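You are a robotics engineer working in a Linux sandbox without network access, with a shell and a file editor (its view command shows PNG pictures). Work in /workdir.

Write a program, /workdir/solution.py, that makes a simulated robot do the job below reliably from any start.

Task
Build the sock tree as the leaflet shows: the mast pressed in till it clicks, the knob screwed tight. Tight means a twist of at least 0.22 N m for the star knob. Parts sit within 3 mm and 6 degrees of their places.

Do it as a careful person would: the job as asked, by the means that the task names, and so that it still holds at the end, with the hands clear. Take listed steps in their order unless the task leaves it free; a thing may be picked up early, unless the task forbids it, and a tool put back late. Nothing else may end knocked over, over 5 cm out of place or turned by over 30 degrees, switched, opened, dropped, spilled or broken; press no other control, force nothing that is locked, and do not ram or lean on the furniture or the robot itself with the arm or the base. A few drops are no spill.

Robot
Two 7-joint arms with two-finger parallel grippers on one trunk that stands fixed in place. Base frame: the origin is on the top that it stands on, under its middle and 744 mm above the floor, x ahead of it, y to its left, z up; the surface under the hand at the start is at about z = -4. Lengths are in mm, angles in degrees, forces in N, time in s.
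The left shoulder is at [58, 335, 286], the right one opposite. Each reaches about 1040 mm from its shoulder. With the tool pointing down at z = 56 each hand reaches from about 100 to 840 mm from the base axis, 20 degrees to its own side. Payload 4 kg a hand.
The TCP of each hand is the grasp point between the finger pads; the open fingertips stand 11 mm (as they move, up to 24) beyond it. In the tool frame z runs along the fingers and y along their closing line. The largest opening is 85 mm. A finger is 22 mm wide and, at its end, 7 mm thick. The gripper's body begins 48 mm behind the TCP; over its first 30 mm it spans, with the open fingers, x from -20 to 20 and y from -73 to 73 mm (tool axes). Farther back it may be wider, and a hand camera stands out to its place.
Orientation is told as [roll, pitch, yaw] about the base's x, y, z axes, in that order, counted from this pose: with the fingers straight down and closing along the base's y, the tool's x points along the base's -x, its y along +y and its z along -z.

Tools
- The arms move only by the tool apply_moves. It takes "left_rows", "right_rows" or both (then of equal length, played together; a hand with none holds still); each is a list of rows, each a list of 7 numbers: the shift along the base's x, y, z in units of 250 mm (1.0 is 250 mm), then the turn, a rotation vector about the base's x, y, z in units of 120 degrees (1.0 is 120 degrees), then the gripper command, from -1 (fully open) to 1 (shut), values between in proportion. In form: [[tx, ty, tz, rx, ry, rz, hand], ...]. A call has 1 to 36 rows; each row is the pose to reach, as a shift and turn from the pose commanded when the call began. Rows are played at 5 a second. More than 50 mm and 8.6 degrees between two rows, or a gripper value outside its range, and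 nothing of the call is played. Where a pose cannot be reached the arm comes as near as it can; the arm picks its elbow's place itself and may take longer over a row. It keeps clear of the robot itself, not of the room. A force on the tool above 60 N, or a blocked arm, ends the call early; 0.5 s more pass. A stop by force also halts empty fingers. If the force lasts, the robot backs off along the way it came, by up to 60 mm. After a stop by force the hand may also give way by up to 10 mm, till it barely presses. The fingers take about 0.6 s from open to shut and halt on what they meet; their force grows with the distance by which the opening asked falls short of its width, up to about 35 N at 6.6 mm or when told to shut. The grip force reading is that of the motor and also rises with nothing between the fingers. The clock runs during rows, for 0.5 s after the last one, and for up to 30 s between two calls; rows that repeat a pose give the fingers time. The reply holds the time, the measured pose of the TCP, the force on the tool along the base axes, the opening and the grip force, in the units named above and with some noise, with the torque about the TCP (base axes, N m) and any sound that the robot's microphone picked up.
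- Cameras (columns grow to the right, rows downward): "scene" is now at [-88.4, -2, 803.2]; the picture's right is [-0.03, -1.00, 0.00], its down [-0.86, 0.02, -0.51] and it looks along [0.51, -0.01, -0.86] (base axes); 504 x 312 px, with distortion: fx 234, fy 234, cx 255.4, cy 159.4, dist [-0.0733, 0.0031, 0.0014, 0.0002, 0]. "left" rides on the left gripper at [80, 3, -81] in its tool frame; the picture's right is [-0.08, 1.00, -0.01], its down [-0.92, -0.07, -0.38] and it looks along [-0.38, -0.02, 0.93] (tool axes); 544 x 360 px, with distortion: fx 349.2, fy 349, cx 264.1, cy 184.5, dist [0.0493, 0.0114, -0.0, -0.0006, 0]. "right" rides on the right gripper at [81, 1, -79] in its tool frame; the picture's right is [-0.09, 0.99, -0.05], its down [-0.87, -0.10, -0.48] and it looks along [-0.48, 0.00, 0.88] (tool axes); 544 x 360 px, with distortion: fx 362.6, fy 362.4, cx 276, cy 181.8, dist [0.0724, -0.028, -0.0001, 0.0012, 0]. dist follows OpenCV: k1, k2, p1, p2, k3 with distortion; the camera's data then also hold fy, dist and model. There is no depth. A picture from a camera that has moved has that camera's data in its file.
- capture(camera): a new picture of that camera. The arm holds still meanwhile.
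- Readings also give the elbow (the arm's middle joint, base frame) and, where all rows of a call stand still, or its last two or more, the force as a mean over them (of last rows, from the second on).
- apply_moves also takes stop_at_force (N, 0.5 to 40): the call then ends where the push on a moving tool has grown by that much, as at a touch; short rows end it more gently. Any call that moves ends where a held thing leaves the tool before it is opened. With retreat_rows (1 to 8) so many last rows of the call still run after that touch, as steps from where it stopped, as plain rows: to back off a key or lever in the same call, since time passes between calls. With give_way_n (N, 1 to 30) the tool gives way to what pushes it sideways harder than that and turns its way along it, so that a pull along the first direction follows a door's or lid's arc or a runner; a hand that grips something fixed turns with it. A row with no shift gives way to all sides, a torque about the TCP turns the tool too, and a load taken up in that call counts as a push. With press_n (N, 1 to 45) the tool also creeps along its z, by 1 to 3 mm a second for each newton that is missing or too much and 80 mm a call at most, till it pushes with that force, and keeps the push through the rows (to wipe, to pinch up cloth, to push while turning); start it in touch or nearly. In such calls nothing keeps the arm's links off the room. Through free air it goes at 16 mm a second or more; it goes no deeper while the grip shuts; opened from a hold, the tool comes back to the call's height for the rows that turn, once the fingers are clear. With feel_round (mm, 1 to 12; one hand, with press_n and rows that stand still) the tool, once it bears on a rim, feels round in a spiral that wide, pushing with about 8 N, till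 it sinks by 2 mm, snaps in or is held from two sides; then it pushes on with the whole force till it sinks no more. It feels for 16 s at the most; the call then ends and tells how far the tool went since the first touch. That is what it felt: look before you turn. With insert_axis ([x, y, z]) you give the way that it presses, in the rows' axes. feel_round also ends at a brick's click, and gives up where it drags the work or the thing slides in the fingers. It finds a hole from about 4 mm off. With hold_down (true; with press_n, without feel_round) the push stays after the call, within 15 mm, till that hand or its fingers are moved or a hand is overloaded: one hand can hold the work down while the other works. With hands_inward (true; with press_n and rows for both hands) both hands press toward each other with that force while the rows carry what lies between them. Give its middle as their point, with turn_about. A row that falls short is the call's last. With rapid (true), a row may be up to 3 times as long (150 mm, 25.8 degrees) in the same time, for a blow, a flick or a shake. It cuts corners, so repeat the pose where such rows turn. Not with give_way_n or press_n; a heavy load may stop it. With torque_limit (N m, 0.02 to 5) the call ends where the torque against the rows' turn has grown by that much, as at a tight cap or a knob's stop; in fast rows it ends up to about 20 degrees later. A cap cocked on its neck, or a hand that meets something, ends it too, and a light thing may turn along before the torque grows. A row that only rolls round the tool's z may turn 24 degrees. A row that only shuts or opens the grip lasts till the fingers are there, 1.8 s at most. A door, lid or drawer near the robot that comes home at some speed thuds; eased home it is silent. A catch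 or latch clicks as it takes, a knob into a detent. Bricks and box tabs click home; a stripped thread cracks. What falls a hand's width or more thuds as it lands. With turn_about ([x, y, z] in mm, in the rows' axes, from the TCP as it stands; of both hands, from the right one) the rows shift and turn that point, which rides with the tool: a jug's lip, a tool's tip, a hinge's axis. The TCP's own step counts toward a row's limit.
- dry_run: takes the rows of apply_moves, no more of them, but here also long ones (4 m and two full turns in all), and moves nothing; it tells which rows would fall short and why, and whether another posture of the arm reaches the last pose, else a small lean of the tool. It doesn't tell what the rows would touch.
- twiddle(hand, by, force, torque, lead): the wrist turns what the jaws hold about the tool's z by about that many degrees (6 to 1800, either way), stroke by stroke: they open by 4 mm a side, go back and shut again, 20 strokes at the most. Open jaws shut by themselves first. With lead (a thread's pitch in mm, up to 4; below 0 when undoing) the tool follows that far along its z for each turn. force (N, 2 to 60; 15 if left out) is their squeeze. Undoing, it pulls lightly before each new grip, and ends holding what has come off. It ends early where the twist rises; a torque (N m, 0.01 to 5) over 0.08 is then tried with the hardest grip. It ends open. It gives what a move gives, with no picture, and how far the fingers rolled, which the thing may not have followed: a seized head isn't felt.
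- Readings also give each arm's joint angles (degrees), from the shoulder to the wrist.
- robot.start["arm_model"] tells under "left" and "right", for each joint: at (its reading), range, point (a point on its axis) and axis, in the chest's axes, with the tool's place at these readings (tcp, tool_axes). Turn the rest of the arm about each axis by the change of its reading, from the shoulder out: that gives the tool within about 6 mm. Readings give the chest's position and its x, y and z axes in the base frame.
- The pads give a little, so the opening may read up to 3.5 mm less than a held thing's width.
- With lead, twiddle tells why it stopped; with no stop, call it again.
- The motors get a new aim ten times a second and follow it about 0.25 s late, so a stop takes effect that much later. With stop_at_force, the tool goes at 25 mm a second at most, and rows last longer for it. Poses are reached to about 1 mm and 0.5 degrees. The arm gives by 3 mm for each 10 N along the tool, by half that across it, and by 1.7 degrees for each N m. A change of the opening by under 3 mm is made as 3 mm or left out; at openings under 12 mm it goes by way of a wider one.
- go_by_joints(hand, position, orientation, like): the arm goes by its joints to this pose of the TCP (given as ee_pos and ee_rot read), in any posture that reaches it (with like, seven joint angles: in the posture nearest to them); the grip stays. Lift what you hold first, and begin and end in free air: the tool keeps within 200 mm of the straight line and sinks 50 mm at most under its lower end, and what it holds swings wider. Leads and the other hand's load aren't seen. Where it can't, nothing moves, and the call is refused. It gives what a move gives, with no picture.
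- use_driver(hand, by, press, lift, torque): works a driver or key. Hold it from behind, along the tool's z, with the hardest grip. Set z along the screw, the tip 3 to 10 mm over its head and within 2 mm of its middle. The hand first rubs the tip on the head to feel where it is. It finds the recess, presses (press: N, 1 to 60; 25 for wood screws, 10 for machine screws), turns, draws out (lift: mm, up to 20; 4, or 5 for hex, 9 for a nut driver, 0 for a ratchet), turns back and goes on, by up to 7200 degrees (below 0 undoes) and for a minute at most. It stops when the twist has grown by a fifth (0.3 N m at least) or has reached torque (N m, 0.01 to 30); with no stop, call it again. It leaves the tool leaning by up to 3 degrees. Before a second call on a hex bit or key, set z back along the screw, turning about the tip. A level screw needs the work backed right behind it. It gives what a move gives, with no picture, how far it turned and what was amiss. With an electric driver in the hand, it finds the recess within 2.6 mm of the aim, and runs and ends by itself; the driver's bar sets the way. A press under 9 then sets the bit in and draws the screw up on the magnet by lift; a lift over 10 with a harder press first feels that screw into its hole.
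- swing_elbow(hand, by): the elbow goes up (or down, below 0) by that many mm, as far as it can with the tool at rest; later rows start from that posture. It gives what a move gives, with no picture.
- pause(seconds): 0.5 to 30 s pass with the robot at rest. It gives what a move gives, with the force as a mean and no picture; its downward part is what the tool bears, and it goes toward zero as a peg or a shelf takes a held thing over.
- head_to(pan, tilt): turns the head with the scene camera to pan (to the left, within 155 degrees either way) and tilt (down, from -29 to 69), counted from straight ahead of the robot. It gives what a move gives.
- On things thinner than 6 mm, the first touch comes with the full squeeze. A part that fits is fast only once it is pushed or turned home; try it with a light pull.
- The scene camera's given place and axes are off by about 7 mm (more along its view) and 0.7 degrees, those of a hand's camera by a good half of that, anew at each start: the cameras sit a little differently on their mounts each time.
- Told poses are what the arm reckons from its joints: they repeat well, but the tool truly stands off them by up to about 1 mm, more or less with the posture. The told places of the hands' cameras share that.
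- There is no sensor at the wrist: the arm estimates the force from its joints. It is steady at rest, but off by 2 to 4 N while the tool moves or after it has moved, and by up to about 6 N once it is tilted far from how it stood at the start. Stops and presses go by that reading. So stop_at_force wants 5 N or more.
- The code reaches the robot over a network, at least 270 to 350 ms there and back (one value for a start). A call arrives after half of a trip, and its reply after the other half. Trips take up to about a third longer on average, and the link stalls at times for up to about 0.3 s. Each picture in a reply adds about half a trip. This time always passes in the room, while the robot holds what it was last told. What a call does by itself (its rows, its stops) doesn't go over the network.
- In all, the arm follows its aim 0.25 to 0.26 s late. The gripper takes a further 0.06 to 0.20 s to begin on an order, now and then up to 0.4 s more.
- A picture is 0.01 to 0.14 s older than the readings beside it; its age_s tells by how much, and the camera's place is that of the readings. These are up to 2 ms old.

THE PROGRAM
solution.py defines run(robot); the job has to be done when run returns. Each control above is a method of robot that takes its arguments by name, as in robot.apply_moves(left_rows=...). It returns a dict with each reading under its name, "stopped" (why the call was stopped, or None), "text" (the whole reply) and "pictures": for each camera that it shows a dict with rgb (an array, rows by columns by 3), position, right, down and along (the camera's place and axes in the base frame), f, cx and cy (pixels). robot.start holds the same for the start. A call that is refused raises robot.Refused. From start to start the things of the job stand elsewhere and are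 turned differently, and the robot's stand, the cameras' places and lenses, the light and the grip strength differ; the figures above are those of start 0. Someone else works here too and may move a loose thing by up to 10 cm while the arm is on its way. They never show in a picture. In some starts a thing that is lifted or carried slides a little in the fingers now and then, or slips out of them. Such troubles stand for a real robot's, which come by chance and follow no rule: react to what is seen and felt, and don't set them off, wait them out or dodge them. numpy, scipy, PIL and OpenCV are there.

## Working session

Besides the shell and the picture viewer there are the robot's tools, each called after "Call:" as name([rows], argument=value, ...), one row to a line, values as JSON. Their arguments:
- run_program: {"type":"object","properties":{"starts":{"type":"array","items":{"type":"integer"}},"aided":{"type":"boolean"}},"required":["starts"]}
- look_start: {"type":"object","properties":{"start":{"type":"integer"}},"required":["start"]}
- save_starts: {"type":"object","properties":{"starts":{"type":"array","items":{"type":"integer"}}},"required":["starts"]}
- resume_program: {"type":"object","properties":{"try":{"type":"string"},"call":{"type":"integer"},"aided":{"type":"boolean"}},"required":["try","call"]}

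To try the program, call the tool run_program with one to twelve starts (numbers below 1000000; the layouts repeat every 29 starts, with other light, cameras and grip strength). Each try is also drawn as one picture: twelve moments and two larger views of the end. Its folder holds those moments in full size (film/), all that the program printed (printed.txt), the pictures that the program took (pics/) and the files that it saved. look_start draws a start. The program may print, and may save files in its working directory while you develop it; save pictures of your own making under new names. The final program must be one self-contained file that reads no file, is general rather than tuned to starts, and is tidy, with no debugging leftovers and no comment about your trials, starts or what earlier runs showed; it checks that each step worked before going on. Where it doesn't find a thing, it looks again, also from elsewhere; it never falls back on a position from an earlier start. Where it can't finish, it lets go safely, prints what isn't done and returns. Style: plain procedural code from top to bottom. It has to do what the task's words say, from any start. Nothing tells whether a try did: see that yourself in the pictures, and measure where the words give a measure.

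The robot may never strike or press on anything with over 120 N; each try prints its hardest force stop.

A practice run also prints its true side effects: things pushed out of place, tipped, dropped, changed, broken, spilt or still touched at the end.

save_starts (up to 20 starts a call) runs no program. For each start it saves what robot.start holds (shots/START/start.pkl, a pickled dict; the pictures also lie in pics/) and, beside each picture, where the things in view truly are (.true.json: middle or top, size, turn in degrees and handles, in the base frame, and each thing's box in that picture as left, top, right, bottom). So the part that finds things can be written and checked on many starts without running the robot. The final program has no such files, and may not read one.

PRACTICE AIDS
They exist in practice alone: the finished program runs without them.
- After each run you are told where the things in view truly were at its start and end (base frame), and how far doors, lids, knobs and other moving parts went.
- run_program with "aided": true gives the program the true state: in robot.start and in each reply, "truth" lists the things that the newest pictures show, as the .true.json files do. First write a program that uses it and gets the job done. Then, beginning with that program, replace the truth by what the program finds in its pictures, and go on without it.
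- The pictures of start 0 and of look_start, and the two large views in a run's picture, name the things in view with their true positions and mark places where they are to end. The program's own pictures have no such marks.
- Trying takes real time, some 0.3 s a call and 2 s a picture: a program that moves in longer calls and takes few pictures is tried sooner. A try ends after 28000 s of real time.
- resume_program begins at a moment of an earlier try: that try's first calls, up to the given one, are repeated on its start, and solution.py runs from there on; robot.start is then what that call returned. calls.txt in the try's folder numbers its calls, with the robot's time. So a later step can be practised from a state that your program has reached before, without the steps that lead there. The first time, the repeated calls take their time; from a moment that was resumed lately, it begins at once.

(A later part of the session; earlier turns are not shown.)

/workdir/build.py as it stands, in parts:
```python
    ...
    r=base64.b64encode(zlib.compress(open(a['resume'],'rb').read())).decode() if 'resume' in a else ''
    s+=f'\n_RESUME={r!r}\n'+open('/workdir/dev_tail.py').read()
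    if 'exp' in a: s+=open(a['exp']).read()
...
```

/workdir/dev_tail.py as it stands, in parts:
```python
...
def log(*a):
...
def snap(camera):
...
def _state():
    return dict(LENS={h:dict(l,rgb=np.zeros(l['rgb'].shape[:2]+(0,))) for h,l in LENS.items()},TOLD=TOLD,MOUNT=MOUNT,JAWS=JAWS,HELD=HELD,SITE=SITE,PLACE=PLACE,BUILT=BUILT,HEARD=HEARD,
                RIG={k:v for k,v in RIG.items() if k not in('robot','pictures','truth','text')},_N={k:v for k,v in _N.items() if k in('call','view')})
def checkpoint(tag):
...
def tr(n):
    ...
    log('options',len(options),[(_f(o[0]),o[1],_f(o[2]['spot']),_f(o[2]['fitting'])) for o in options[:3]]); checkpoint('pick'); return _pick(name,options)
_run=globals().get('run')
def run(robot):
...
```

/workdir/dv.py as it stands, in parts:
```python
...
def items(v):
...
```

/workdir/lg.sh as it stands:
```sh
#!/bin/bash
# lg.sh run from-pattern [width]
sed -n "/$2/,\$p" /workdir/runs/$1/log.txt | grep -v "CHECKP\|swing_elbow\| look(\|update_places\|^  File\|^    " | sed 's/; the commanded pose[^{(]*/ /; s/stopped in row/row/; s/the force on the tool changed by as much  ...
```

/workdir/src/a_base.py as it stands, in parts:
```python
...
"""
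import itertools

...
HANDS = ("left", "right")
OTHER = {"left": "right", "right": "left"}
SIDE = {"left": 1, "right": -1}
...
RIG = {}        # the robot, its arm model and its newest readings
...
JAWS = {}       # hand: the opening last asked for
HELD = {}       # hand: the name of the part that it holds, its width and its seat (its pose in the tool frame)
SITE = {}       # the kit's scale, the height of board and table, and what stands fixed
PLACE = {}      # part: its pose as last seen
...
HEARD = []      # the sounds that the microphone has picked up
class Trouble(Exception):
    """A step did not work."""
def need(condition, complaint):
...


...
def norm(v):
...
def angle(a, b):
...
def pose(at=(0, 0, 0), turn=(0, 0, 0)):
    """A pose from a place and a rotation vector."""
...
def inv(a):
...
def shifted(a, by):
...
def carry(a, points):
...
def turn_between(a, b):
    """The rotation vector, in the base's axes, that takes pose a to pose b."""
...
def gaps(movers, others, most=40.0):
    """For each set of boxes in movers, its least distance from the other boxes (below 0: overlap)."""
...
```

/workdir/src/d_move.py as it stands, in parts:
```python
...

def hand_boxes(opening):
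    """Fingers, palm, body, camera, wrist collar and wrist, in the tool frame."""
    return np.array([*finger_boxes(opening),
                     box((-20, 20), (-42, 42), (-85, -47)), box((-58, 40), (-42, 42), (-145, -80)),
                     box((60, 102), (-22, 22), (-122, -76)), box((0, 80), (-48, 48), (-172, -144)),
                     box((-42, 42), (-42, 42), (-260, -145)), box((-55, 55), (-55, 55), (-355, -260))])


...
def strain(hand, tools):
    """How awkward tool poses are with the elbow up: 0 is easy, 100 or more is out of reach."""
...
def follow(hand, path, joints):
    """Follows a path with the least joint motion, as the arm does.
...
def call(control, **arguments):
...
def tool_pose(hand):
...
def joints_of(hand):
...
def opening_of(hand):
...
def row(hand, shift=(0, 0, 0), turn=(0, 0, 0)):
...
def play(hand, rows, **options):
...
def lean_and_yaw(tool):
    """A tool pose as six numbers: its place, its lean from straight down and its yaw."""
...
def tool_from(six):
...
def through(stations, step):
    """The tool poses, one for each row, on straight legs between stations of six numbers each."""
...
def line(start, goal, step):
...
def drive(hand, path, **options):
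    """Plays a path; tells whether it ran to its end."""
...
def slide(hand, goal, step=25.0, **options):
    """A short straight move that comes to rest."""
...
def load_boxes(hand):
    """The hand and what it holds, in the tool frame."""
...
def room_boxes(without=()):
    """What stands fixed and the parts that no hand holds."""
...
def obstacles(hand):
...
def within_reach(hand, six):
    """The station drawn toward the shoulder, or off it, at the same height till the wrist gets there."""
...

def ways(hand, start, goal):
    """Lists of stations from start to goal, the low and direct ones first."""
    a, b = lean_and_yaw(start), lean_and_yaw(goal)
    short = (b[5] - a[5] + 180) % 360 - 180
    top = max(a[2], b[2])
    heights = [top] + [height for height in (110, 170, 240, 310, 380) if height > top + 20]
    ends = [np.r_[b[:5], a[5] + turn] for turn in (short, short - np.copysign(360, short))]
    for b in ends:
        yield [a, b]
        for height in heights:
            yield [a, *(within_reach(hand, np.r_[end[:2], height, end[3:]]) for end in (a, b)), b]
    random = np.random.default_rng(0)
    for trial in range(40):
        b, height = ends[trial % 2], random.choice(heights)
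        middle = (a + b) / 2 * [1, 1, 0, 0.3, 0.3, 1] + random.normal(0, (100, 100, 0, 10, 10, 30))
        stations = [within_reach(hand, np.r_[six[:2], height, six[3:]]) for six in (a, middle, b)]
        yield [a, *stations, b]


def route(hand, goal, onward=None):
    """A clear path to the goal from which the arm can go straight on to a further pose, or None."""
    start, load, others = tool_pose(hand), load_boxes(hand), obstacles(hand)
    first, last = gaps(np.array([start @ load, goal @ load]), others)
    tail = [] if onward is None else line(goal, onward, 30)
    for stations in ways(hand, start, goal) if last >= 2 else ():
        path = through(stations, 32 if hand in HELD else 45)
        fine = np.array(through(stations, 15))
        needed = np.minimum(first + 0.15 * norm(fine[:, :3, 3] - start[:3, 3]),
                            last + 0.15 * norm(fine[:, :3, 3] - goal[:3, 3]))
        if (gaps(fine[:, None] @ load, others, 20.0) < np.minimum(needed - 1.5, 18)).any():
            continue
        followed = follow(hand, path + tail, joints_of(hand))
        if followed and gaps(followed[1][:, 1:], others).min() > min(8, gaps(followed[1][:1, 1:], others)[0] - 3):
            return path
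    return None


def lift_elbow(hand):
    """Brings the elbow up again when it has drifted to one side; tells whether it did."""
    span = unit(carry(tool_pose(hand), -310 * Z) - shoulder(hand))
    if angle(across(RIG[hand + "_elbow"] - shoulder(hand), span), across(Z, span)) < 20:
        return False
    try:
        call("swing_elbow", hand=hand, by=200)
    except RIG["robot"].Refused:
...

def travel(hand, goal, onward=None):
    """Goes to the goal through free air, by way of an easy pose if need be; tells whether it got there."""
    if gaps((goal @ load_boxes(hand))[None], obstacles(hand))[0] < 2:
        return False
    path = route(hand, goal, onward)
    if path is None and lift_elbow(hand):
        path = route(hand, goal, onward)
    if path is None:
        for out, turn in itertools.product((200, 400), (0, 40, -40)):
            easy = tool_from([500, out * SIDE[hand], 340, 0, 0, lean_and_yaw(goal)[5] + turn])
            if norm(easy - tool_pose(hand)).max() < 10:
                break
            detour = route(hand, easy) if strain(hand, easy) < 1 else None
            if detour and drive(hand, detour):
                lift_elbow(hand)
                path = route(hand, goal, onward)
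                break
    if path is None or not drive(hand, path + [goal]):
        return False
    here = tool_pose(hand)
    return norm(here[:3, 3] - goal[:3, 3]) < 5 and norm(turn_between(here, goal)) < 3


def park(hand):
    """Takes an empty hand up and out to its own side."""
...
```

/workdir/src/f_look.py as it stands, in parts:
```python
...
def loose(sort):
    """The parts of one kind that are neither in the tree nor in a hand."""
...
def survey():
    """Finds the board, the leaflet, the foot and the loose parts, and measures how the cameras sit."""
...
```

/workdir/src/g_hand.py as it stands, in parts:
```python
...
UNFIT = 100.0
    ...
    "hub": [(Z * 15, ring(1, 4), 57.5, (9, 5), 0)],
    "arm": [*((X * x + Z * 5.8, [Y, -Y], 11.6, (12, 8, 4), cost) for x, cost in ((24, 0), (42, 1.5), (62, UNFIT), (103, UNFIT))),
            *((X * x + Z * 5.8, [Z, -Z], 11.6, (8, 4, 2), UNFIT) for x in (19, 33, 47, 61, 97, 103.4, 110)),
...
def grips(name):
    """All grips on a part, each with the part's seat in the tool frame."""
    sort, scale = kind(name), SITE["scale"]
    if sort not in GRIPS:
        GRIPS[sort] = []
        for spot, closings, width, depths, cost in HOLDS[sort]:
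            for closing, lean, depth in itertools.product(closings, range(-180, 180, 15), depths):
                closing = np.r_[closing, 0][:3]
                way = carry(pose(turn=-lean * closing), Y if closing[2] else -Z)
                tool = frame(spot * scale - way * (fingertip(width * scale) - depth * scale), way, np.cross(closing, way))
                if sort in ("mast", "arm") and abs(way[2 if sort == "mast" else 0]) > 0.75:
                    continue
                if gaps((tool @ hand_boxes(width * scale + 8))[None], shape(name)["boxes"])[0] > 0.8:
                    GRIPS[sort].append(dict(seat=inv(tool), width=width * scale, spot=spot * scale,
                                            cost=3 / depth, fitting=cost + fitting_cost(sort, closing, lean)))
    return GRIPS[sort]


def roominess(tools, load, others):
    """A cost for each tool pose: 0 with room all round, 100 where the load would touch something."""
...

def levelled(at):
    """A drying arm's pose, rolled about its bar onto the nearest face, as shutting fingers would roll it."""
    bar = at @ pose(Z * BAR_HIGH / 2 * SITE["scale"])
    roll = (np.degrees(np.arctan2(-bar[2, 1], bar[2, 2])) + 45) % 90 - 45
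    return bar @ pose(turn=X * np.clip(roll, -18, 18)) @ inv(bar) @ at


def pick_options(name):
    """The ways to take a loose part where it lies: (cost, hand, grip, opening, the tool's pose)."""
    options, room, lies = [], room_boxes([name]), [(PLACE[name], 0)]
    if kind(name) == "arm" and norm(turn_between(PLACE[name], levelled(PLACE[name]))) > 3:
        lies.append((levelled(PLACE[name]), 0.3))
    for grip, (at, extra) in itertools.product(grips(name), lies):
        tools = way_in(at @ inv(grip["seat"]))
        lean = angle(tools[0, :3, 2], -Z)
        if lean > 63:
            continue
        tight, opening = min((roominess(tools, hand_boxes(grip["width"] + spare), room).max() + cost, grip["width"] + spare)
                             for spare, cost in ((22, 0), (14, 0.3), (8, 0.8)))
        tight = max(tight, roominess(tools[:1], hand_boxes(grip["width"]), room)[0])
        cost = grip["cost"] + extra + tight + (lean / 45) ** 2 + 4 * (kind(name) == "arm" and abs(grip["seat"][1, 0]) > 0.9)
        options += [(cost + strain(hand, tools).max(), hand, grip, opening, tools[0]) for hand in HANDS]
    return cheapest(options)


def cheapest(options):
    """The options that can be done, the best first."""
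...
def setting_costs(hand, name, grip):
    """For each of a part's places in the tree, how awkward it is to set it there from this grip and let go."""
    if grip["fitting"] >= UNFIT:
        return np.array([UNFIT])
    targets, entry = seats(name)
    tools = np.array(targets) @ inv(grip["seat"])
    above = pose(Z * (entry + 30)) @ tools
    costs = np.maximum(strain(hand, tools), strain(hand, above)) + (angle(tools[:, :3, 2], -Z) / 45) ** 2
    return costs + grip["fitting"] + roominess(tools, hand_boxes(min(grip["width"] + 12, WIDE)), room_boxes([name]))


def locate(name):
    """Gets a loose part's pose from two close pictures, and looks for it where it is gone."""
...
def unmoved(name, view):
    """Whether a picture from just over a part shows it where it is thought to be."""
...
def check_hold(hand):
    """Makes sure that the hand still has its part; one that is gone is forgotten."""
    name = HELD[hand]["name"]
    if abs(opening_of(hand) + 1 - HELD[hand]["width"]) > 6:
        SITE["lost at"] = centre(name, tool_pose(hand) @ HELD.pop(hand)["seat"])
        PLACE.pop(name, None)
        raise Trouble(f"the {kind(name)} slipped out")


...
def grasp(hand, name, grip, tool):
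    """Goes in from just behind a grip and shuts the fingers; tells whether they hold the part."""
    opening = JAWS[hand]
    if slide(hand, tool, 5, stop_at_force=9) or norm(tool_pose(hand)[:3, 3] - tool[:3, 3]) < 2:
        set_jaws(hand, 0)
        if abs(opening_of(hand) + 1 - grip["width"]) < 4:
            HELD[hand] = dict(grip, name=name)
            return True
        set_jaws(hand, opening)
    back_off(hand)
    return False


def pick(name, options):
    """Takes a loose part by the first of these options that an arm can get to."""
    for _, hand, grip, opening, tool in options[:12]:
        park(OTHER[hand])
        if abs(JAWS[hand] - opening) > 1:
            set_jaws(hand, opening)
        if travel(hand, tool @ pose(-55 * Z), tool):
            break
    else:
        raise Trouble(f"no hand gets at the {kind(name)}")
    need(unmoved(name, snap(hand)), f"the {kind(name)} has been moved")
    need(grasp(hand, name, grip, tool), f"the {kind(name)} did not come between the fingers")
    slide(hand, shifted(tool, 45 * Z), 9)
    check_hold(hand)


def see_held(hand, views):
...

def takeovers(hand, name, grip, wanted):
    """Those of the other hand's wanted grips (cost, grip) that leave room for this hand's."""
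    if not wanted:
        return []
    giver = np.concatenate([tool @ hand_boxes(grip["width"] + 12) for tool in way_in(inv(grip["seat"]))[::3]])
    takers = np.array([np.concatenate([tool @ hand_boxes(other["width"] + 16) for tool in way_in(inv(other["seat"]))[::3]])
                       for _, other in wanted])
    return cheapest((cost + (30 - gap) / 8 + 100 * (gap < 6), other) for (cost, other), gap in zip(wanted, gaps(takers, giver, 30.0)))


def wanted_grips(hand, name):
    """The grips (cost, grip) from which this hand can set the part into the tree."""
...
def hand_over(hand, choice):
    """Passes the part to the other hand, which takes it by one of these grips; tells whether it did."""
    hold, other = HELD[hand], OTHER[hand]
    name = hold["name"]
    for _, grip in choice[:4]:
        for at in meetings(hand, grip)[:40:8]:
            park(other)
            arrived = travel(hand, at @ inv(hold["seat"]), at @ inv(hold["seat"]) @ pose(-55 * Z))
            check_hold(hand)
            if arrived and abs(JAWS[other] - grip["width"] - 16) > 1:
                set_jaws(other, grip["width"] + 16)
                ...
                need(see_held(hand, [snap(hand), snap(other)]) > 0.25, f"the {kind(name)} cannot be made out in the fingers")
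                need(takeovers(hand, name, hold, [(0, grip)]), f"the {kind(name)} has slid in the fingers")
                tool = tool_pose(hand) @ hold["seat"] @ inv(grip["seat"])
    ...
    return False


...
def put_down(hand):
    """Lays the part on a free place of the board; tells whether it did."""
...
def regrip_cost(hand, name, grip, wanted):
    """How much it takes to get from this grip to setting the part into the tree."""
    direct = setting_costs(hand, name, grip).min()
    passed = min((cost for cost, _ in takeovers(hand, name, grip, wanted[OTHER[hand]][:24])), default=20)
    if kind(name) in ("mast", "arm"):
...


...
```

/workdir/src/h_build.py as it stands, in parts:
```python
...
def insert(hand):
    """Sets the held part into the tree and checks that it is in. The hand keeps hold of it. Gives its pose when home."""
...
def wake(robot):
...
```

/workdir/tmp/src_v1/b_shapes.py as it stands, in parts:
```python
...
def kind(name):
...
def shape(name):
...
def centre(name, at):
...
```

View /workdir/tmp/a.png

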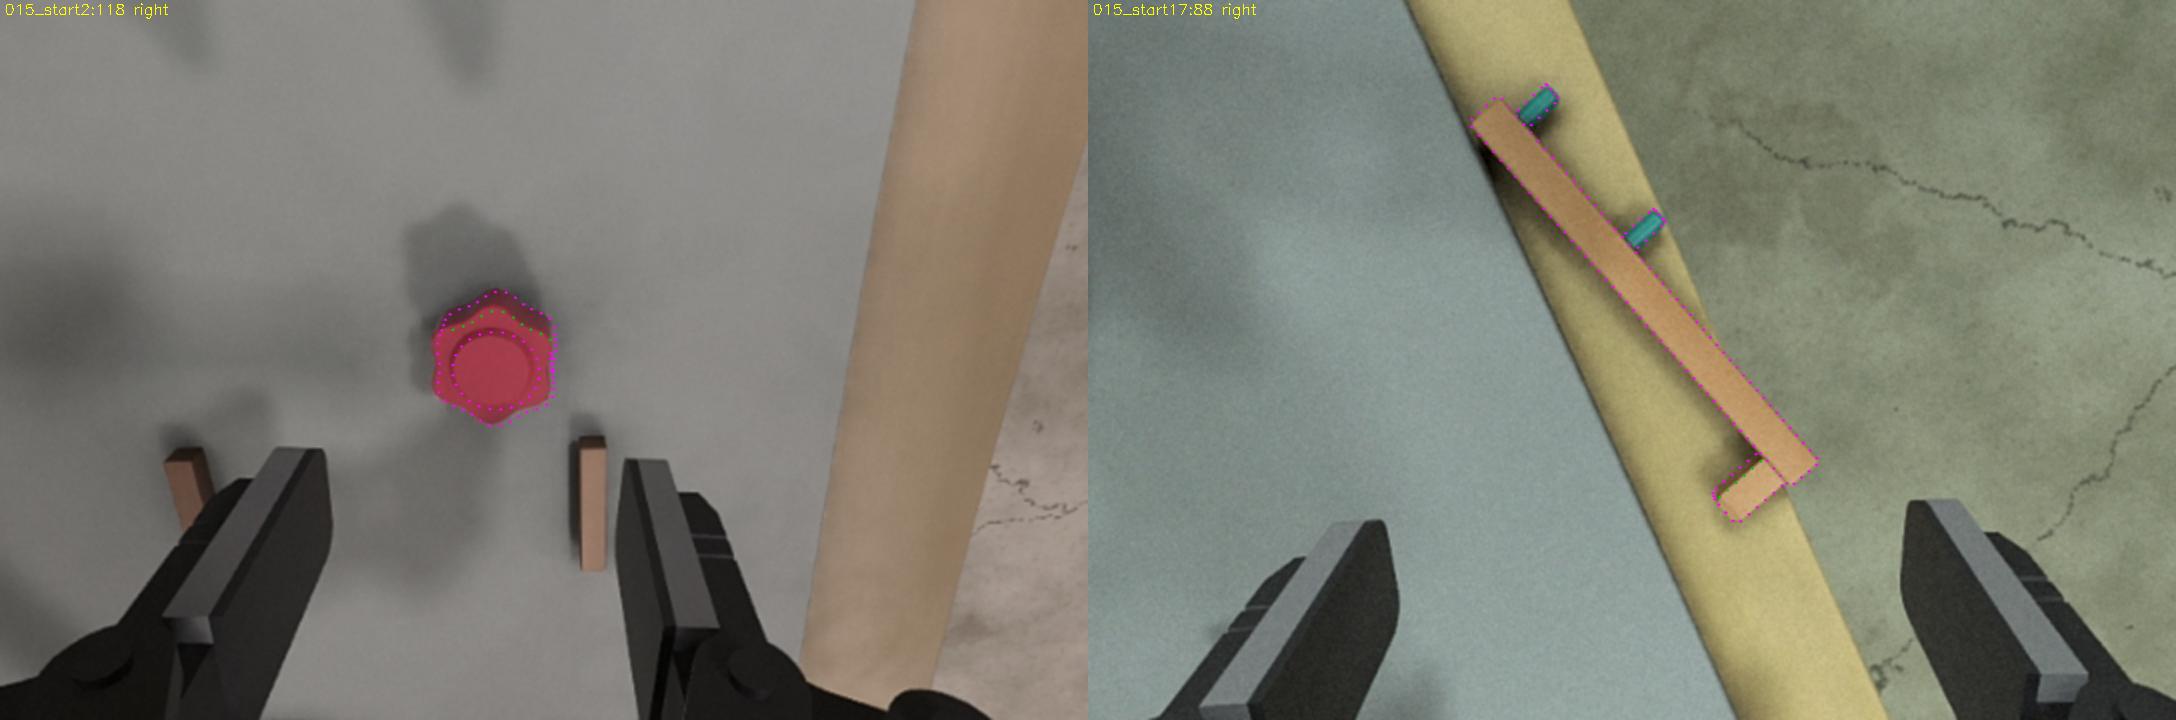

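```bash
cd /workdir && ./py - <<'E'
from tmp.ed import *
G='src/g_hand.py'; M='src/d_move.py'
fn(G,'levelled','')
fn(G,'way_in','''
def way_in(tools):
    """For a tool pose, or for each of several, the poses on the straight way into it."""
    return tools[..., None, :, :] @ np.array([pose(-Z * back) for back in (0, 15, 30, 55)])
''')
fn(G,'pick_options','''
def pick_options(name):
    """The ways to take a loose part where it lies: (cost, hand, grip, opening, the tool's pose).

    The pads may come a little askew to the part's faces; they turn it square as they shut.
    """
    options, room = [], room_boxes([name])
    for grip, askew in itertools.product(grips(name), (0, 7, -7, 14, -14)):
        spot = pose(carry(grip["seat"], grip["spot"]))
        tools = way_in(PLACE[name] @ inv(grip["seat"]) @ spot @ pose(turn=X * askew) @ inv(spot))
        lean = angle(tools[0, :3, 2], -Z)
        if lean > 63 or roominess(tools[:1], hand_boxes(grip["width"]), room)[0] >= 100:
            continue
        tight, opening = min((roominess(tools, hand_boxes(grip["width"] + spare), room).max() + cost, grip["width"] + spare)
                             for spare, cost in ((22, 0), (14, 0.3), (8, 0.8)))
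        cost = grip["cost"] + abs(askew) / 6 + tight + (lean / 45) ** 2
        options += [(cost + strain(hand, tools).max(), hand, grip, opening, tools[0]) for hand in HANDS]
    return cheapest(options)
''')
sub(G,'cost=3 / depth,','cost=3 / depth + 4 * (sort == "arm" and closing[0] != 0),\n                                           ')
sub(G,'((24, 0), (42, 1.5), (62, UNFIT), (103, UNFIT))','((24, 0), (42, 1.5), (62, 4), (103, UNFIT))')
sub(M,'def hand_boxes(','@functools.lru_cache(1000)\ndef hand_boxes(')
sub('src/a_base.py','import itertools','import functools\nimport itertools')
sub(G,'''    return costs + grip["fitting"] + roominess(''','''    for other in loose("arm") if kind(name) == "arm" else ():
        if other != name and other in PLACE:
            costs += [3 * np.clip(1 - norm((centre(other, PLACE[other]) - carry(at, 110 * X))[:2]) / 220, 0, 1) for at in targets]
    return costs + grip["fitting"] + roominess(''')
sub(G,'''how awkward it is to set it there from this grip and let go."""''','''how awkward it is to set it there from this grip and let go.

    A drying arm had better not reach out over others that are still to be fetched.
    """''')
fn(G,'burden','''
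def urgency(name):
    """Parts on top of others go first, then those near the tree, which will spread over them. Lower is sooner."""
    if name not in PLACE:
        return 100
    others = np.concatenate([PLACE[other] @ shape(other)["boxes"] for other in PLACE if other != name])
    rising = np.array([shifted(PLACE[name], Z * by) @ shape(name)["boxes"] for by in range(8, 50, 8)])
    return np.clip(-gaps(rising, others).min(), 0, 10) + norm(centre(name, PLACE[name]) - PLACE["foot"][:3, 3]) / 100
''')
fn(G,'fetch','''
def take(sort):
    """Picks up a loose part of this kind, in the grip that leads to the tree most easily."""
    tried = []
    while len(tried) < len(loose(sort)):
        name = min((name for name in loose(sort) if name not in tried), key=urgency)
        locate(name)
        tried.append(name)
        if urgency(name) < min((urgency(other) for other in loose(sort) if other not in tried), default=100) + 1.5:
            wanted = {hand: wanted_grips(hand, name) for hand in HANDS}
            options, onward = pick_options(name), {}
            for _, hand, grip, *_ in options:
                if (hand, id(grip)) not in onward:
                    onward[hand, id(grip)] = regrip_cost(hand, name, grip, wanted)
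            if pick(name, cheapest((cost + onward[hand, id(grip)], hand, grip, *more) for cost, hand, grip, *more in options)):
                return
    raise Trouble(f"no hand gets at the {sort}")


def change_grip(hand):
    """Passes a long part to the other hand, and lays a small one down to take it anew, or else the other way round."""
    hold, other = HELD[hand], OTHER[hand]
    name = hold["name"]
    wanted = {who: wanted_grips(who, name) for who in HANDS}
    if kind(name) not in ("mast", "arm") and angle(hold["seat"][2, :3], -Z) < 110 and put_down(hand):
        return
    if hand_over(hand, takeovers(hold, wanted[other])) or put_down(hand):
        return
    passing = takeovers(hold, [(grip["cost"], grip) for grip in grips(name)])
    need(hand_over(hand, cheapest((cost + regrip_cost(other, name, grip, wanted), grip) for cost, grip in passing)),
         f"the grip on the {kind(name)} cannot be changed")


def fetch(sort):
    """Gets a part of this kind into a hand, in a grip from which it can be set into the tree. Gives that hand."""
    for _ in range(6):
        if not HELD:
            take(sort)
        (hand, hold), = HELD.items()
        if setting_costs(hand, hold["name"], hold).min() < 100:
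            return hand
        change_grip(hand)
    raise Trouble(f"no grip on the {sort} serves to fit it")
''')
sub(G,'def takeovers(hand, name, grip, wanted):','def takeovers(grip, wanted):')
sub(G,'"""Those of the other hand\'s wanted grips (cost, grip) that leave room for this hand\'s."""','"""Those of the wanted grips (cost, grip) that leave room for a hand that has this grip."""')
sub(G,'takeovers(hand, name, hold, [(0, grip)])','takeovers(hold, [(0, grip)])')
sub(G,'takeovers(hand, name, grip, wanted[','takeovers(grip, wanted[')
fn(G,'pick','''
def pick(name, options):
    """Takes a loose part by the first of these options that an arm can get to; tells whether one could."""
    for _, hand, grip, opening, tool in options[:8] + options[8:60:5]:
        park(OTHER[hand])
        if abs(JAWS[hand] - opening) > 1:
            set_jaws(hand, opening)
        if travel(hand, tool @ pose(-55 * Z), tool):
            need(unmoved(name, snap(hand)), f"the {kind(name)} has been moved")
            need(grasp(hand, name, grip, tool), f"the {kind(name)} did not come between the fingers")
            ends = np.array([shifted(tool, 45 * Z), tool @ pose(-55 * Z)])
            slide(hand, ends[gaps(ends[:, None] @ load_boxes(hand), room_boxes(), 8.0).argmax()], 9)
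            check_hold(hand)
            return True
    return False
''')
sub(G,'''        if abs(opening_of(hand) + 1 - grip["width"]) < 4:''','''        if abs(opening_of(hand) - grip["width"]) < 5:''')
sub(G,'''    if abs(opening_of(hand) + 1 - HELD[hand]["width"]) > 6:''','''    if opening_of(hand) < HELD[hand]["width"] / 3:''')
fn(M,'ways','''
def ways(hand, start, goal):
    """Lists of stations from start to goal, the low and direct ones first."""
    a, b = lean_and_yaw(start), lean_and_yaw(goal)
    short = (b[5] - a[5] + 180) % 360 - 180
    top = max(a[2], b[2])
    heights = [top] + [height for height in (110, 170, 240, 310, 380) if height > top + 20]
    ends = [np.r_[b[:5], a[5] + turn] for turn in (short, short - np.copysign(360, short))]

    def raised(height, *stations):
        return [within_reach(hand, np.r_[six[:2], height, six[3:]]) for six in stations]

    def drawn_back(six):
        back = carry(tool_from(six), -Z * random.uniform(30, 180))
        return within_reach(hand, np.r_[back, six[3:]] + random.normal(0, (30, 30, 0, 6, 6, 10)))

    for b in ends:
        yield [a, b]
        for height in heights:
            yield [a, *raised(height, a, b), b]
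    came = TRAIL.get(hand, [a])[::-1]
    came = [six + np.r_[np.zeros(5), 360 * np.round((a[5] - came[0][5]) / 360)] for six in came]
    for count, b in itertools.product(range(2, len(came) + 1), ends):
        yield [a, *came[1:count], *raised(max(came[count - 1][2], b[2]), b), b]
    random = np.random.default_rng(0)
    for trial in range(80):
        b, height = ends[trial % 2], random.choice(heights)
        middle = (a + b) / 2 * [1, 1, 0, 0.3, 0.3, 1] + random.normal(0, (100, 100, 0, 10, 10, 30))
        if trial % 4 < 2:
            yield [a, *raised(height, a, middle, b), b]
        else:
            yield [a, drawn_back(a), *raised(height, middle), drawn_back(b), b]
''')
sub('src/a_base.py','HELD = {} ','TRAIL = {}      # hand: the stations of its last way through free air\nHELD = {} ')
fn(M,'route','''
def route(hand, goal, onward=None):
    """The stations of a clear way to the goal, from which the arm can go straight on to a further pose, or None."""
    start, load, others = tool_pose(hand), load_boxes(hand), obstacles(hand)
    first, last = gaps(np.array([start @ load, goal @ load]), others)
    tail = [] if onward is None else line(goal, onward, 30)
    for stations in ways(hand, start, goal) if last >= 2 else ():
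        fine = np.array(through(stations, 15))
        needed = np.minimum(first + 0.15 * norm(fine[:, :3, 3] - start[:3, 3]),
                            last + 0.15 * norm(fine[:, :3, 3] - goal[:3, 3]))
        if (gaps(fine[:, None] @ load, others, 20.0) < np.minimum(0.8 * needed - 1.5, 16)).any():
            continue
        followed = follow(hand, through(stations, 40) + tail, joints_of(hand))
        if followed and gaps(followed[1][:, 1:], others).min() > min(8, gaps(followed[1][:1, 1:], others)[0] - 3):
            return stations
    return None


def go_along(hand, stations):
    """Goes along a route; tells whether the hand came to its end."""
    TRAIL[hand], goal = stations, tool_from(stations[-1])
    drive(hand, through(stations, 32 if hand in HELD else 45) + [goal])
    here = tool_pose(hand)
    return norm(here[:3, 3] - goal[:3, 3]) < 5 and norm(turn_between(here, goal)) < 3
''')
sub(M,'np.minimum(0.8 * needed - 1.5, 16)','np.minimum(needed - 0.2 * np.abs(needed) - 1.5, 16)')
fn(M,'travel','''
def travel(hand, goal, onward=None):
    """Goes to the goal through free air, by way of an easy pose if need be; tells whether it got there."""
    if gaps((goal @ load_boxes(hand))[None], obstacles(hand))[0] < 2:
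        return False
    stations = route(hand, goal, onward)
    if stations is None and lift_elbow(hand):
        stations = route(hand, goal, onward)
    for out, turn in itertools.product((200, 400), (0, 40, -40)) if stations is None else ():
        easy = tool_from([500, out * SIDE[hand], 340, 0, 0, lean_and_yaw(goal)[5] + turn])
        if norm(easy - tool_pose(hand)).max() < 10:
            break
        detour = route(hand, easy) if strain(hand, easy) < 1 else None
        if detour and go_along(hand, detour):
            lift_elbow(hand)
            stations = route(hand, goal, onward)
            break
    return stations is not None and go_along(hand, stations)
''')
sub('dev_tail.py',"HEARD=HEARD,","HEARD=HEARD,TRAIL=TRAIL,")
sub('dev_tail.py',"_run=globals().get('run')","""_set_jaws=set_jaws
def set_jaws(hand,opening):
    _set_jaws(hand,opening)
    if opening==0: log('shut',opening_of(hand),RIG[hand+'_grip_force'],RIG[hand+'_wrist_force'])
_run=globals().get('run')""")
sub('tmp/t20.py','burden','urgency')
E
cat > tmp/e6.py <<'E'
def st(h,tag):
    log(tag,lean_and_yaw(tool_pose(h)),'F',RIG[h+'_wrist_force'],'M',RIG[h+'_moment'],'w',opening_of(h),RIG.get(h+" joints allow a turn about the tool's z of"),joints_of(h)[6]); snap(OTHER[h]); log('   ',tr('knob'),tr('disc'),tr('hub'),tr('foot'))
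def experiment(robot):
    wake(robot); survey()
    h=fetch('knob'); insert(h); checkpoint('knob on'); st(h,'on')
    for k in range(3):
        play(h,[row(h,turn=-Z*10*(i+1)) for i in range(9)],press_n=5,torque_limit=0.3); st(h,'turned')
    for k in range(4):
        call('twiddle',hand=h,by=720,lead=1.25,torque=0.35); st(h,'tw')
E
./build.py exp=tmp/e6.py resume=runs/015_start2/state_323.pkl
```

```text
1863 lines
```

Call:
resume_program(try="015_start2", call=323, aided=true)

```text
start 2: the program ran to its end; ended at 1083 s after 43 calls; force stops 0; side effects: the hand isn't clear of pb disc; picture: runs/016_start2/film.png
truly, at the start (base frame, mm): square hub middle [62.0, 76.0, 13.0], turned -128.0 degrees; drying arm middle [671.0, -390.0, -1.0], turned 121.0 degrees; drying arm middle [593.0, 15.0, 7.0], turned -148.0 degrees; drying arm middle [640.0, -82.0, 24.0], turned -111.0 degrees; drying arm middle [541.0, -89.0, 25.0], turned -133.0 degrees; clamp disc middle [177.0, 241.0, 10.0], turned 88.0 degrees; wooden mast middle [254.0, 85.0, 17.0], turned 57.0 degrees; star knob middle [240.0, 158.0, 12.0], turned 83.0 degrees; sock tree leaflet middle [221.0, -222.0, 126.0], turned 148.0 degrees; sock tree foot middle [376.0, -27.0, 22.0], turned 147.0 degrees; sock tree board middle [391.0, -4.0, 8.0], turned 147.0 degrees
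truly, at the end (base frame, mm): square hub middle [377.0, -28.0, 185.0], turned -124.0 degrees; drying arm middle [420.0, 37.0, 199.0], turned 56.0 degrees; drying arm middle [312.0, 16.0, 199.0], turned 146.0 degrees; drying arm middle [441.0, -71.0, 199.0], turned -34.0 degrees; drying arm middle [333.0, -92.0, 199.0], turned -124.0 degrees; clamp disc middle [376.0, -28.0, 216.0], turned 81.0 degrees; wooden mast middle [377.0, -28.0, 124.0], turned 57.0 degrees; star knob middle [377.0, -28.0, 235.0], turned 142.0 degrees; sock tree foot middle [377.0, -28.0, 22.0], turned 147.0 degrees; sock tree board middle [392.0, -4.0, 8.0], turned 147.0 degrees; sock tree leaflet middle [221.0, -222.0, 126.0], turned 148.0 degrees
calls 366 views 136 cpu 14 t 1082.5
```

```bash
cd /workdir && ./lg.sh $(ls runs | tail -1) "locate" 420
```

```text
[323 t819] locate(knob)
[327 t824]   detect(knob, [view118, view119]) -> [[0.65, <[240.8 157.8   2. ] z[  3   0 100] x[92 39 -2]>]] 
[327 t824] options 167 [('0.49', 'right', '[ 0.   0.  12.1]', '0'), ('0.49', 'right', '[ 0.   0.  12.1]', '0'), ('0.50', 'right', '[ 0.   0.  12.1]', '0')]
[332 t844] unmoved(knob, view120) -> True 
[332 t844] grasp(right, knob, {..}, <[241.6 157.7  29.4] z[  -3    0 -100] x[-80  61   3]>)
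[333 t844]  > apply_moves {'stop_at_force': 9} STOP: None  ([241.5, 157.1, 30.4], 'F', [0.1, 0.0, 1.7], 'M', [-0.12, 0.03, 0.0], 'w', 50.1)
[334 t849]  shut 31.6 34.5 [-0.2, -0.5, 1.6]
[334 t849] -> True
[335 t851] insert(right)
[338 t858]  look_on(right, <[376.3 -28.1 224.9] z[  0   0 100] x[89 45  0]>)
[340 t866]  -> True
[342 t866]  see_tree([mast, hub, disc], [376.3 -28.1 228.7], [view121, view123]) -> 0.44 
[342 t866]     tree d [-0.2 -0.4  0.2] [-0.2]
[342 t866]  see_held(right, [view123, view124]) -> 0.49 
[342 t866]     seat d [ 0.9 -0.2  1.3] [-0. -1.  0.] c [375.9 -27.4 256.5] ([376.0, -27.0, 257.0], 87.0, 1)
[344 t870]  > apply_moves {'stop_at_force': 7} STOP: None  ([377.4, -29.1, 267.4], 'F', [-0.4, -2.6, 0.4], 'M', [0.15, 0.1, 0.0], 'w', 31.6)
[346 t872]  see_tree([mast, hub, disc], [376.3 -28.1 228.7], [view121, view125]) -> 0.45 
[346 t872]     tree d [-0.2 -0.   0.1] [0.1]
[346 t872]  see_held(right, [view125, view126]) -> 0.46 
[346 t872]     seat d [ 0.1 -0.1 -0.2] [-0.  -0.5  0. ] c [376.2 -28.5 248.5] ([376.0, -28.0, 249.0], 86.0, 1)
[348 t876]  > apply_moves {'stop_at_force': 7} STOP: None  ([377.3, -28.9, 264.4], 'F', [0.5, 0.4, 0.8], 'M', [-0.11, 0.2, -0.09], 'w', 31.6)
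[348 t877]  lower(right, <[377.3 -29.  253.6] z[  -2    1 -100] x[-83  55   3]>, 8.97)
[349 t877]   > apply_moves {'stop_at_force': 6} STOP: row 7 (right hand): touch ([377.5, -28.7, 260.1], 'F', [-0.3, 0.8, 1.3], 'M', [-0.15, 0.06, -0.06], 'w', 31.6)
[351 t879]  see_held(right, [view127, view128]) -> 0.37 
[351 t879]     seat d [-0.  -0.1  0.3] [-0.  -0.1 -0. ] c [376.  -28.3 240.9] ([376.0, -28.0, 241.0], 86.0, 0)
[351 t879]  astray(knob, <[376.  -28.3 231.4] z[  0   0 100] x[90 44  0]>, <[375.9 -28.5 225.2] z[  0   0 100] x[89 45  0]>) -> [6.21, 0.26] 
[351 t879] -> <[375.9 -28.5 225.2] z[  0   0 100] x[89 45  0]>
[351 t879] on [377.5 -28.7 260.1   0.7   1.4 -33.7] F [-0.3, 0.8, 1.3] M [-0.15, 0.06, -0.06] w 31.6 [290.0, -130.0] 89.3
[352 t879]     [([376.0, -28.0, 241.0], 86.0, 0)] [([376.0, -28.0, 217.0], 83.0, 0)] [([376.0, -28.0, 185.0], -123.0, 0)] [([376.0, -28.0, 22.0], 147.0, 0)]
[353 t879] > apply_moves {'press_n': 5, 'torque_limit': 0.3} STOP: None  ([375.5, -29.0, 259.7], 'F', [-5.1, -2.5, 5.4], 'M', [0.09, 0.15, -0.09], 'w', 31.6)
[353 t887] turned [ 375.5  -29.   259.7    1.4   -0.6 -123.6] F [-5.1, -2.5, 5.4] M [0.09, 0.15, -0.09] w 31.6 [200.0, -220.0] 7.0
[354 t887]     [([377.0, -27.0, 241.0], -3.0, 0)] [([377.0, -28.0, 217.0], 83.0, 0)] [([377.0, -28.0, 185.0], -123.0, 0)] [([376.0, -27.0, 22.0], 147.0, 0)]
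[355 t887] > apply_moves {'press_n': 5, 'torque_limit': 0.3} STOP: None  ([375.2, -27.1, 259.4], 'F', [-3.7, 1.5, 3.8], 'M', [0.15, 0.03, -0.05], 'w', 31.6)
[355 t891] turned [375.2 -27.1 259.4  -0.4  -1.1 146.6] F [-3.7, 1.5, 3.8] M [0.15, 0.03, -0.05] w 31.6 [160.0, -310.0] -78.4
[356 t891]     [([377.0, -28.0, 241.0], -93.0, 0)] [([377.0, -28.0, 217.0], 83.0, 0)] [([377.0, -28.0, 185.0], -123.0, 0)] [([377.0, -27.0, 22.0], 147.0, 0)]
[357 t891] > apply_moves {'press_n': 5, 'torque_limit': 0.3} STOP: None  ([377.2, -26.6, 259.2], 'F', [-2.3, 2.6, 4.4], 'M', [0.08, -0.32, 0.02], 'w', 31.6)
[357 t895] turned [377.2 -26.6 259.2  -0.8   0.4  56.5] F [-2.3, 2.6, 4.4] M [0.08, -0.32, 0.02] w 31.6 [20.0, -360.0] -161.0
[358 t895]     [([377.0, -28.0, 240.0], 177.0, 0)] [([377.0, -29.0, 217.0], 83.0, 0)] [([377.0, -28.0, 185.0], -123.0, 0)] [([377.0, -28.0, 22.0], 147.0, 0)]
[359 t895] > twiddle {'hand': 'right', 'by': 720, 'lead': 1.25, 'torque': 0.35} STOP: None {'left_mean force': [-0.26, -2.73, -2.53], 'right_mean force': [-1.05, -1.01, -0.7], 'fingers rolled': 720.0, 'strokes': 5} ([376.7, -27.0, 257.3], 'F', [-1.2, -1.0, -0.5], 'M', [0.07, -0.09, -0.02], 'w', 47.6)
[359 t895]    ['fingers rolled: 720.0', 'strokes: 5']
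[359 t956] tw [376.7 -27.  257.3  -1.4   0.6  56.3] F [-1.2, -1.0, -0.5] M [0.07, -0.09, -0.02] w 47.6 [20.0, -360.0] -161.5
[360 t956]     [([377.0, -28.0, 238.0], 176.0, 0)] [([376.0, -28.0, 217.0], 83.0, 0)] [([377.0, -28.0, 185.0], -123.0, 0)] [([377.0, -28.0, 22.0], 147.0, 0)]
[361 t956] > twiddle {'hand': 'right', 'by': 720, 'lead': 1.25, 'torque': 0.35} STOP: None {'left_mean force': [-0.31, -2.87, -2.55], 'right_mean force': [0.33, -1.68, 1.12], 'fingers rolled': 720.0, 'strokes': 5} ([377.2, -27.6, 254.6], 'F', [0.5, -1.9, 1.2], 'M', [0.15, 0.06, -0.09], 'w', 47.6)
[361 t956]    ['fingers rolled: 720.0', 'strokes: 5']
[361 t1018] tw [377.2 -27.6 254.6  -1.2   0.8  56. ] F [0.5, -1.9, 1.2] M [0.15, 0.06, -0.09] w 47.6 [20.0, -360.0] -161.2
[362 t1018]     [([377.0, -28.0, 236.0], 175.0, 0)] [([376.0, -28.0, 217.0], 83.0, 0)] [([376.0, -27.0, 185.0], -123.0, 0)] [([377.0, -28.0, 22.0], 147.0, 0)]
[363 t1018] > twiddle {'hand': 'right', 'by': 720, 'lead': 1.25, 'torque': 0.35} STOP: the twist at the wrist rose to the torque asked for {'left_mean force': [-0.36, -2.98, -2.57], 'right_mean force': [1.32, -1.92, 0.29], 'fingers rolled': 373.0, 'strokes': 5} ([376.8, -27.4, 253.4], 'F', [1.4, -1.8, 0.3], 'M', [0.26, 0.19, 0.07], 'w', 47.6)
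[363 t1018]    ['fingers rolled: 373.0', 'strokes: 5', 'stopped: the twist at the wrist rose to the torque asked for']
[363 t1070] tw [ 376.8  -27.4  253.4   -0.9    0.8 -154. ] F [1.4, -1.8, 0.3] M [0.26, 0.19, 0.07] w 47.6 [20.0, -360.0] -22.6
[364 t1070]     [([377.0, -28.0, 235.0], 143.0, 0)] [([376.0, -28.0, 216.0], 81.0, 0)] [([377.0, -28.0, 185.0], -124.0, 0)] [([377.0, -28.0, 22.0], 147.0, 0)]
[365 t1070] > twiddle {'hand': 'right', 'by': 720, 'lead': 1.25, 'torque': 0.35} STOP: the twist at the wrist rose to the torque asked for {'left_mean force': [-0.36, -3.03, -2.55], 'right_mean force': [-0.01, -0.09, 0.95], 'fingers rolled': 1.0, 'strokes': 2} ([377.0, -27.4, 253.4], 'F', [-0.1, -0.2, 1.0], 'M', [-0.03, 0.01, -0.24], 'w', 47.6)
[365 t1070]    ['fingers rolled: 1.0', 'strokes: 2', 'stopped: the twist at the wrist rose to the torque asked for']
[365 t1082] tw [ 377.   -27.4  253.4   -0.7    0.9 -159. ] F [-0.1, -0.2, 1.0] M [-0.03, 0.01, -0.24] w 47.6 [20.0, -360.0] -26.9
[366 t1082]     [([377.0, -28.0, 235.0], 142.0, 0)] [([376.0, -28.0, 216.0], 81.0, 0)] [([377.0, -28.0, 185.0], -124.0, 0)] [([377.0, -28.0, 22.0], 147.0, 0)]
```

```bash
cd /workdir && cat > tmp/e6.py <<'E'
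def st(h,tag):
    log(tag,lean_and_yaw(tool_pose(h)),'F',RIG[h+'_wrist_force'],'M',RIG[h+'_moment'],'w',opening_of(h),RIG[h+'_grip_force']); snap(OTHER[h]); log('   ',tr('knob'),tr('disc'),tr('hub'),tr('foot'),tr('drying')[:1])
def experiment(robot):
    h='right'; RIG.update(robot.start)
    for q in (0.1,0.2,0.3,0.4,0.5):
        call('twiddle',hand=h,by=720,lead=1.25,torque=q); st(h,f'tw {q}')
    log([t for t in _N['truth'] if 'knob' in t['name']])
    set_jaws(h,0); st(h,'shut')
    for k in range(8):
        play(h,[row(h,turn=-Z*1.0)]*4); st(h,'step')
    set_jaws(h,45); st(h,'open')
    for q in (0.7,1.0,1.5):
        call('twiddle',hand=h,by=90,lead=1.25,torque=q); st(h,f'tw {q}')
E
./build.py exp=tmp/e6.py resume=runs/016_start2/state_351.pkl
```

```text
1867 lines
```

Call:
resume_program(try="016_start2", call=362, aided=true)

```text
start 2: the program ran to its end; ended at 1199 s after 36 calls; force stops 0; side effects: pb arm1 is still touched; picture: runs/017_start2/film.png
truly, at the start (base frame, mm): square hub middle [62.0, 76.0, 13.0], turned -128.0 degrees; drying arm middle [671.0, -390.0, -1.0], turned 121.0 degrees; drying arm middle [593.0, 15.0, 7.0], turned -148.0 degrees; drying arm middle [640.0, -82.0, 24.0], turned -111.0 degrees; drying arm middle [541.0, -89.0, 25.0], turned -133.0 degrees; clamp disc middle [177.0, 241.0, 10.0], turned 88.0 degrees; wooden mast middle [254.0, 85.0, 17.0], turned 57.0 degrees; star knob middle [240.0, 158.0, 12.0], turned 83.0 degrees; sock tree leaflet middle [221.0, -222.0, 126.0], turned 148.0 degrees; sock tree foot middle [376.0, -27.0, 22.0], turned 147.0 degrees; sock tree board middle [391.0, -4.0, 8.0], turned 147.0 degrees
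truly, at the end (base frame, mm): square hub middle [374.0, -27.0, 185.0], turned -167.0 degrees; drying arm middle [450.0, -11.0, 199.0], turned 13.0 degrees; drying arm middle [357.0, 48.0, 199.0], turned 103.0 degrees; drying arm middle [391.0, -103.0, 199.0], turned -78.0 degrees; drying arm middle [298.0, -44.0, 199.0], turned -167.0 degrees; clamp disc middle [374.0, -27.0, 216.0], turned 38.0 degrees; wooden mast middle [374.0, -28.0, 124.0], turned 13.0 degrees; star knob middle [374.0, -28.0, 235.0], turned 72.0 degrees; sock tree foot middle [374.0, -28.0, 22.0], turned 103.0 degrees; sock tree board middle [391.0, -4.0, 8.0], turned 147.0 degrees; sock tree leaflet middle [221.0, -222.0, 126.0], turned 148.0 degrees
calls 387 views 146 cpu 2 t 1198.2
```

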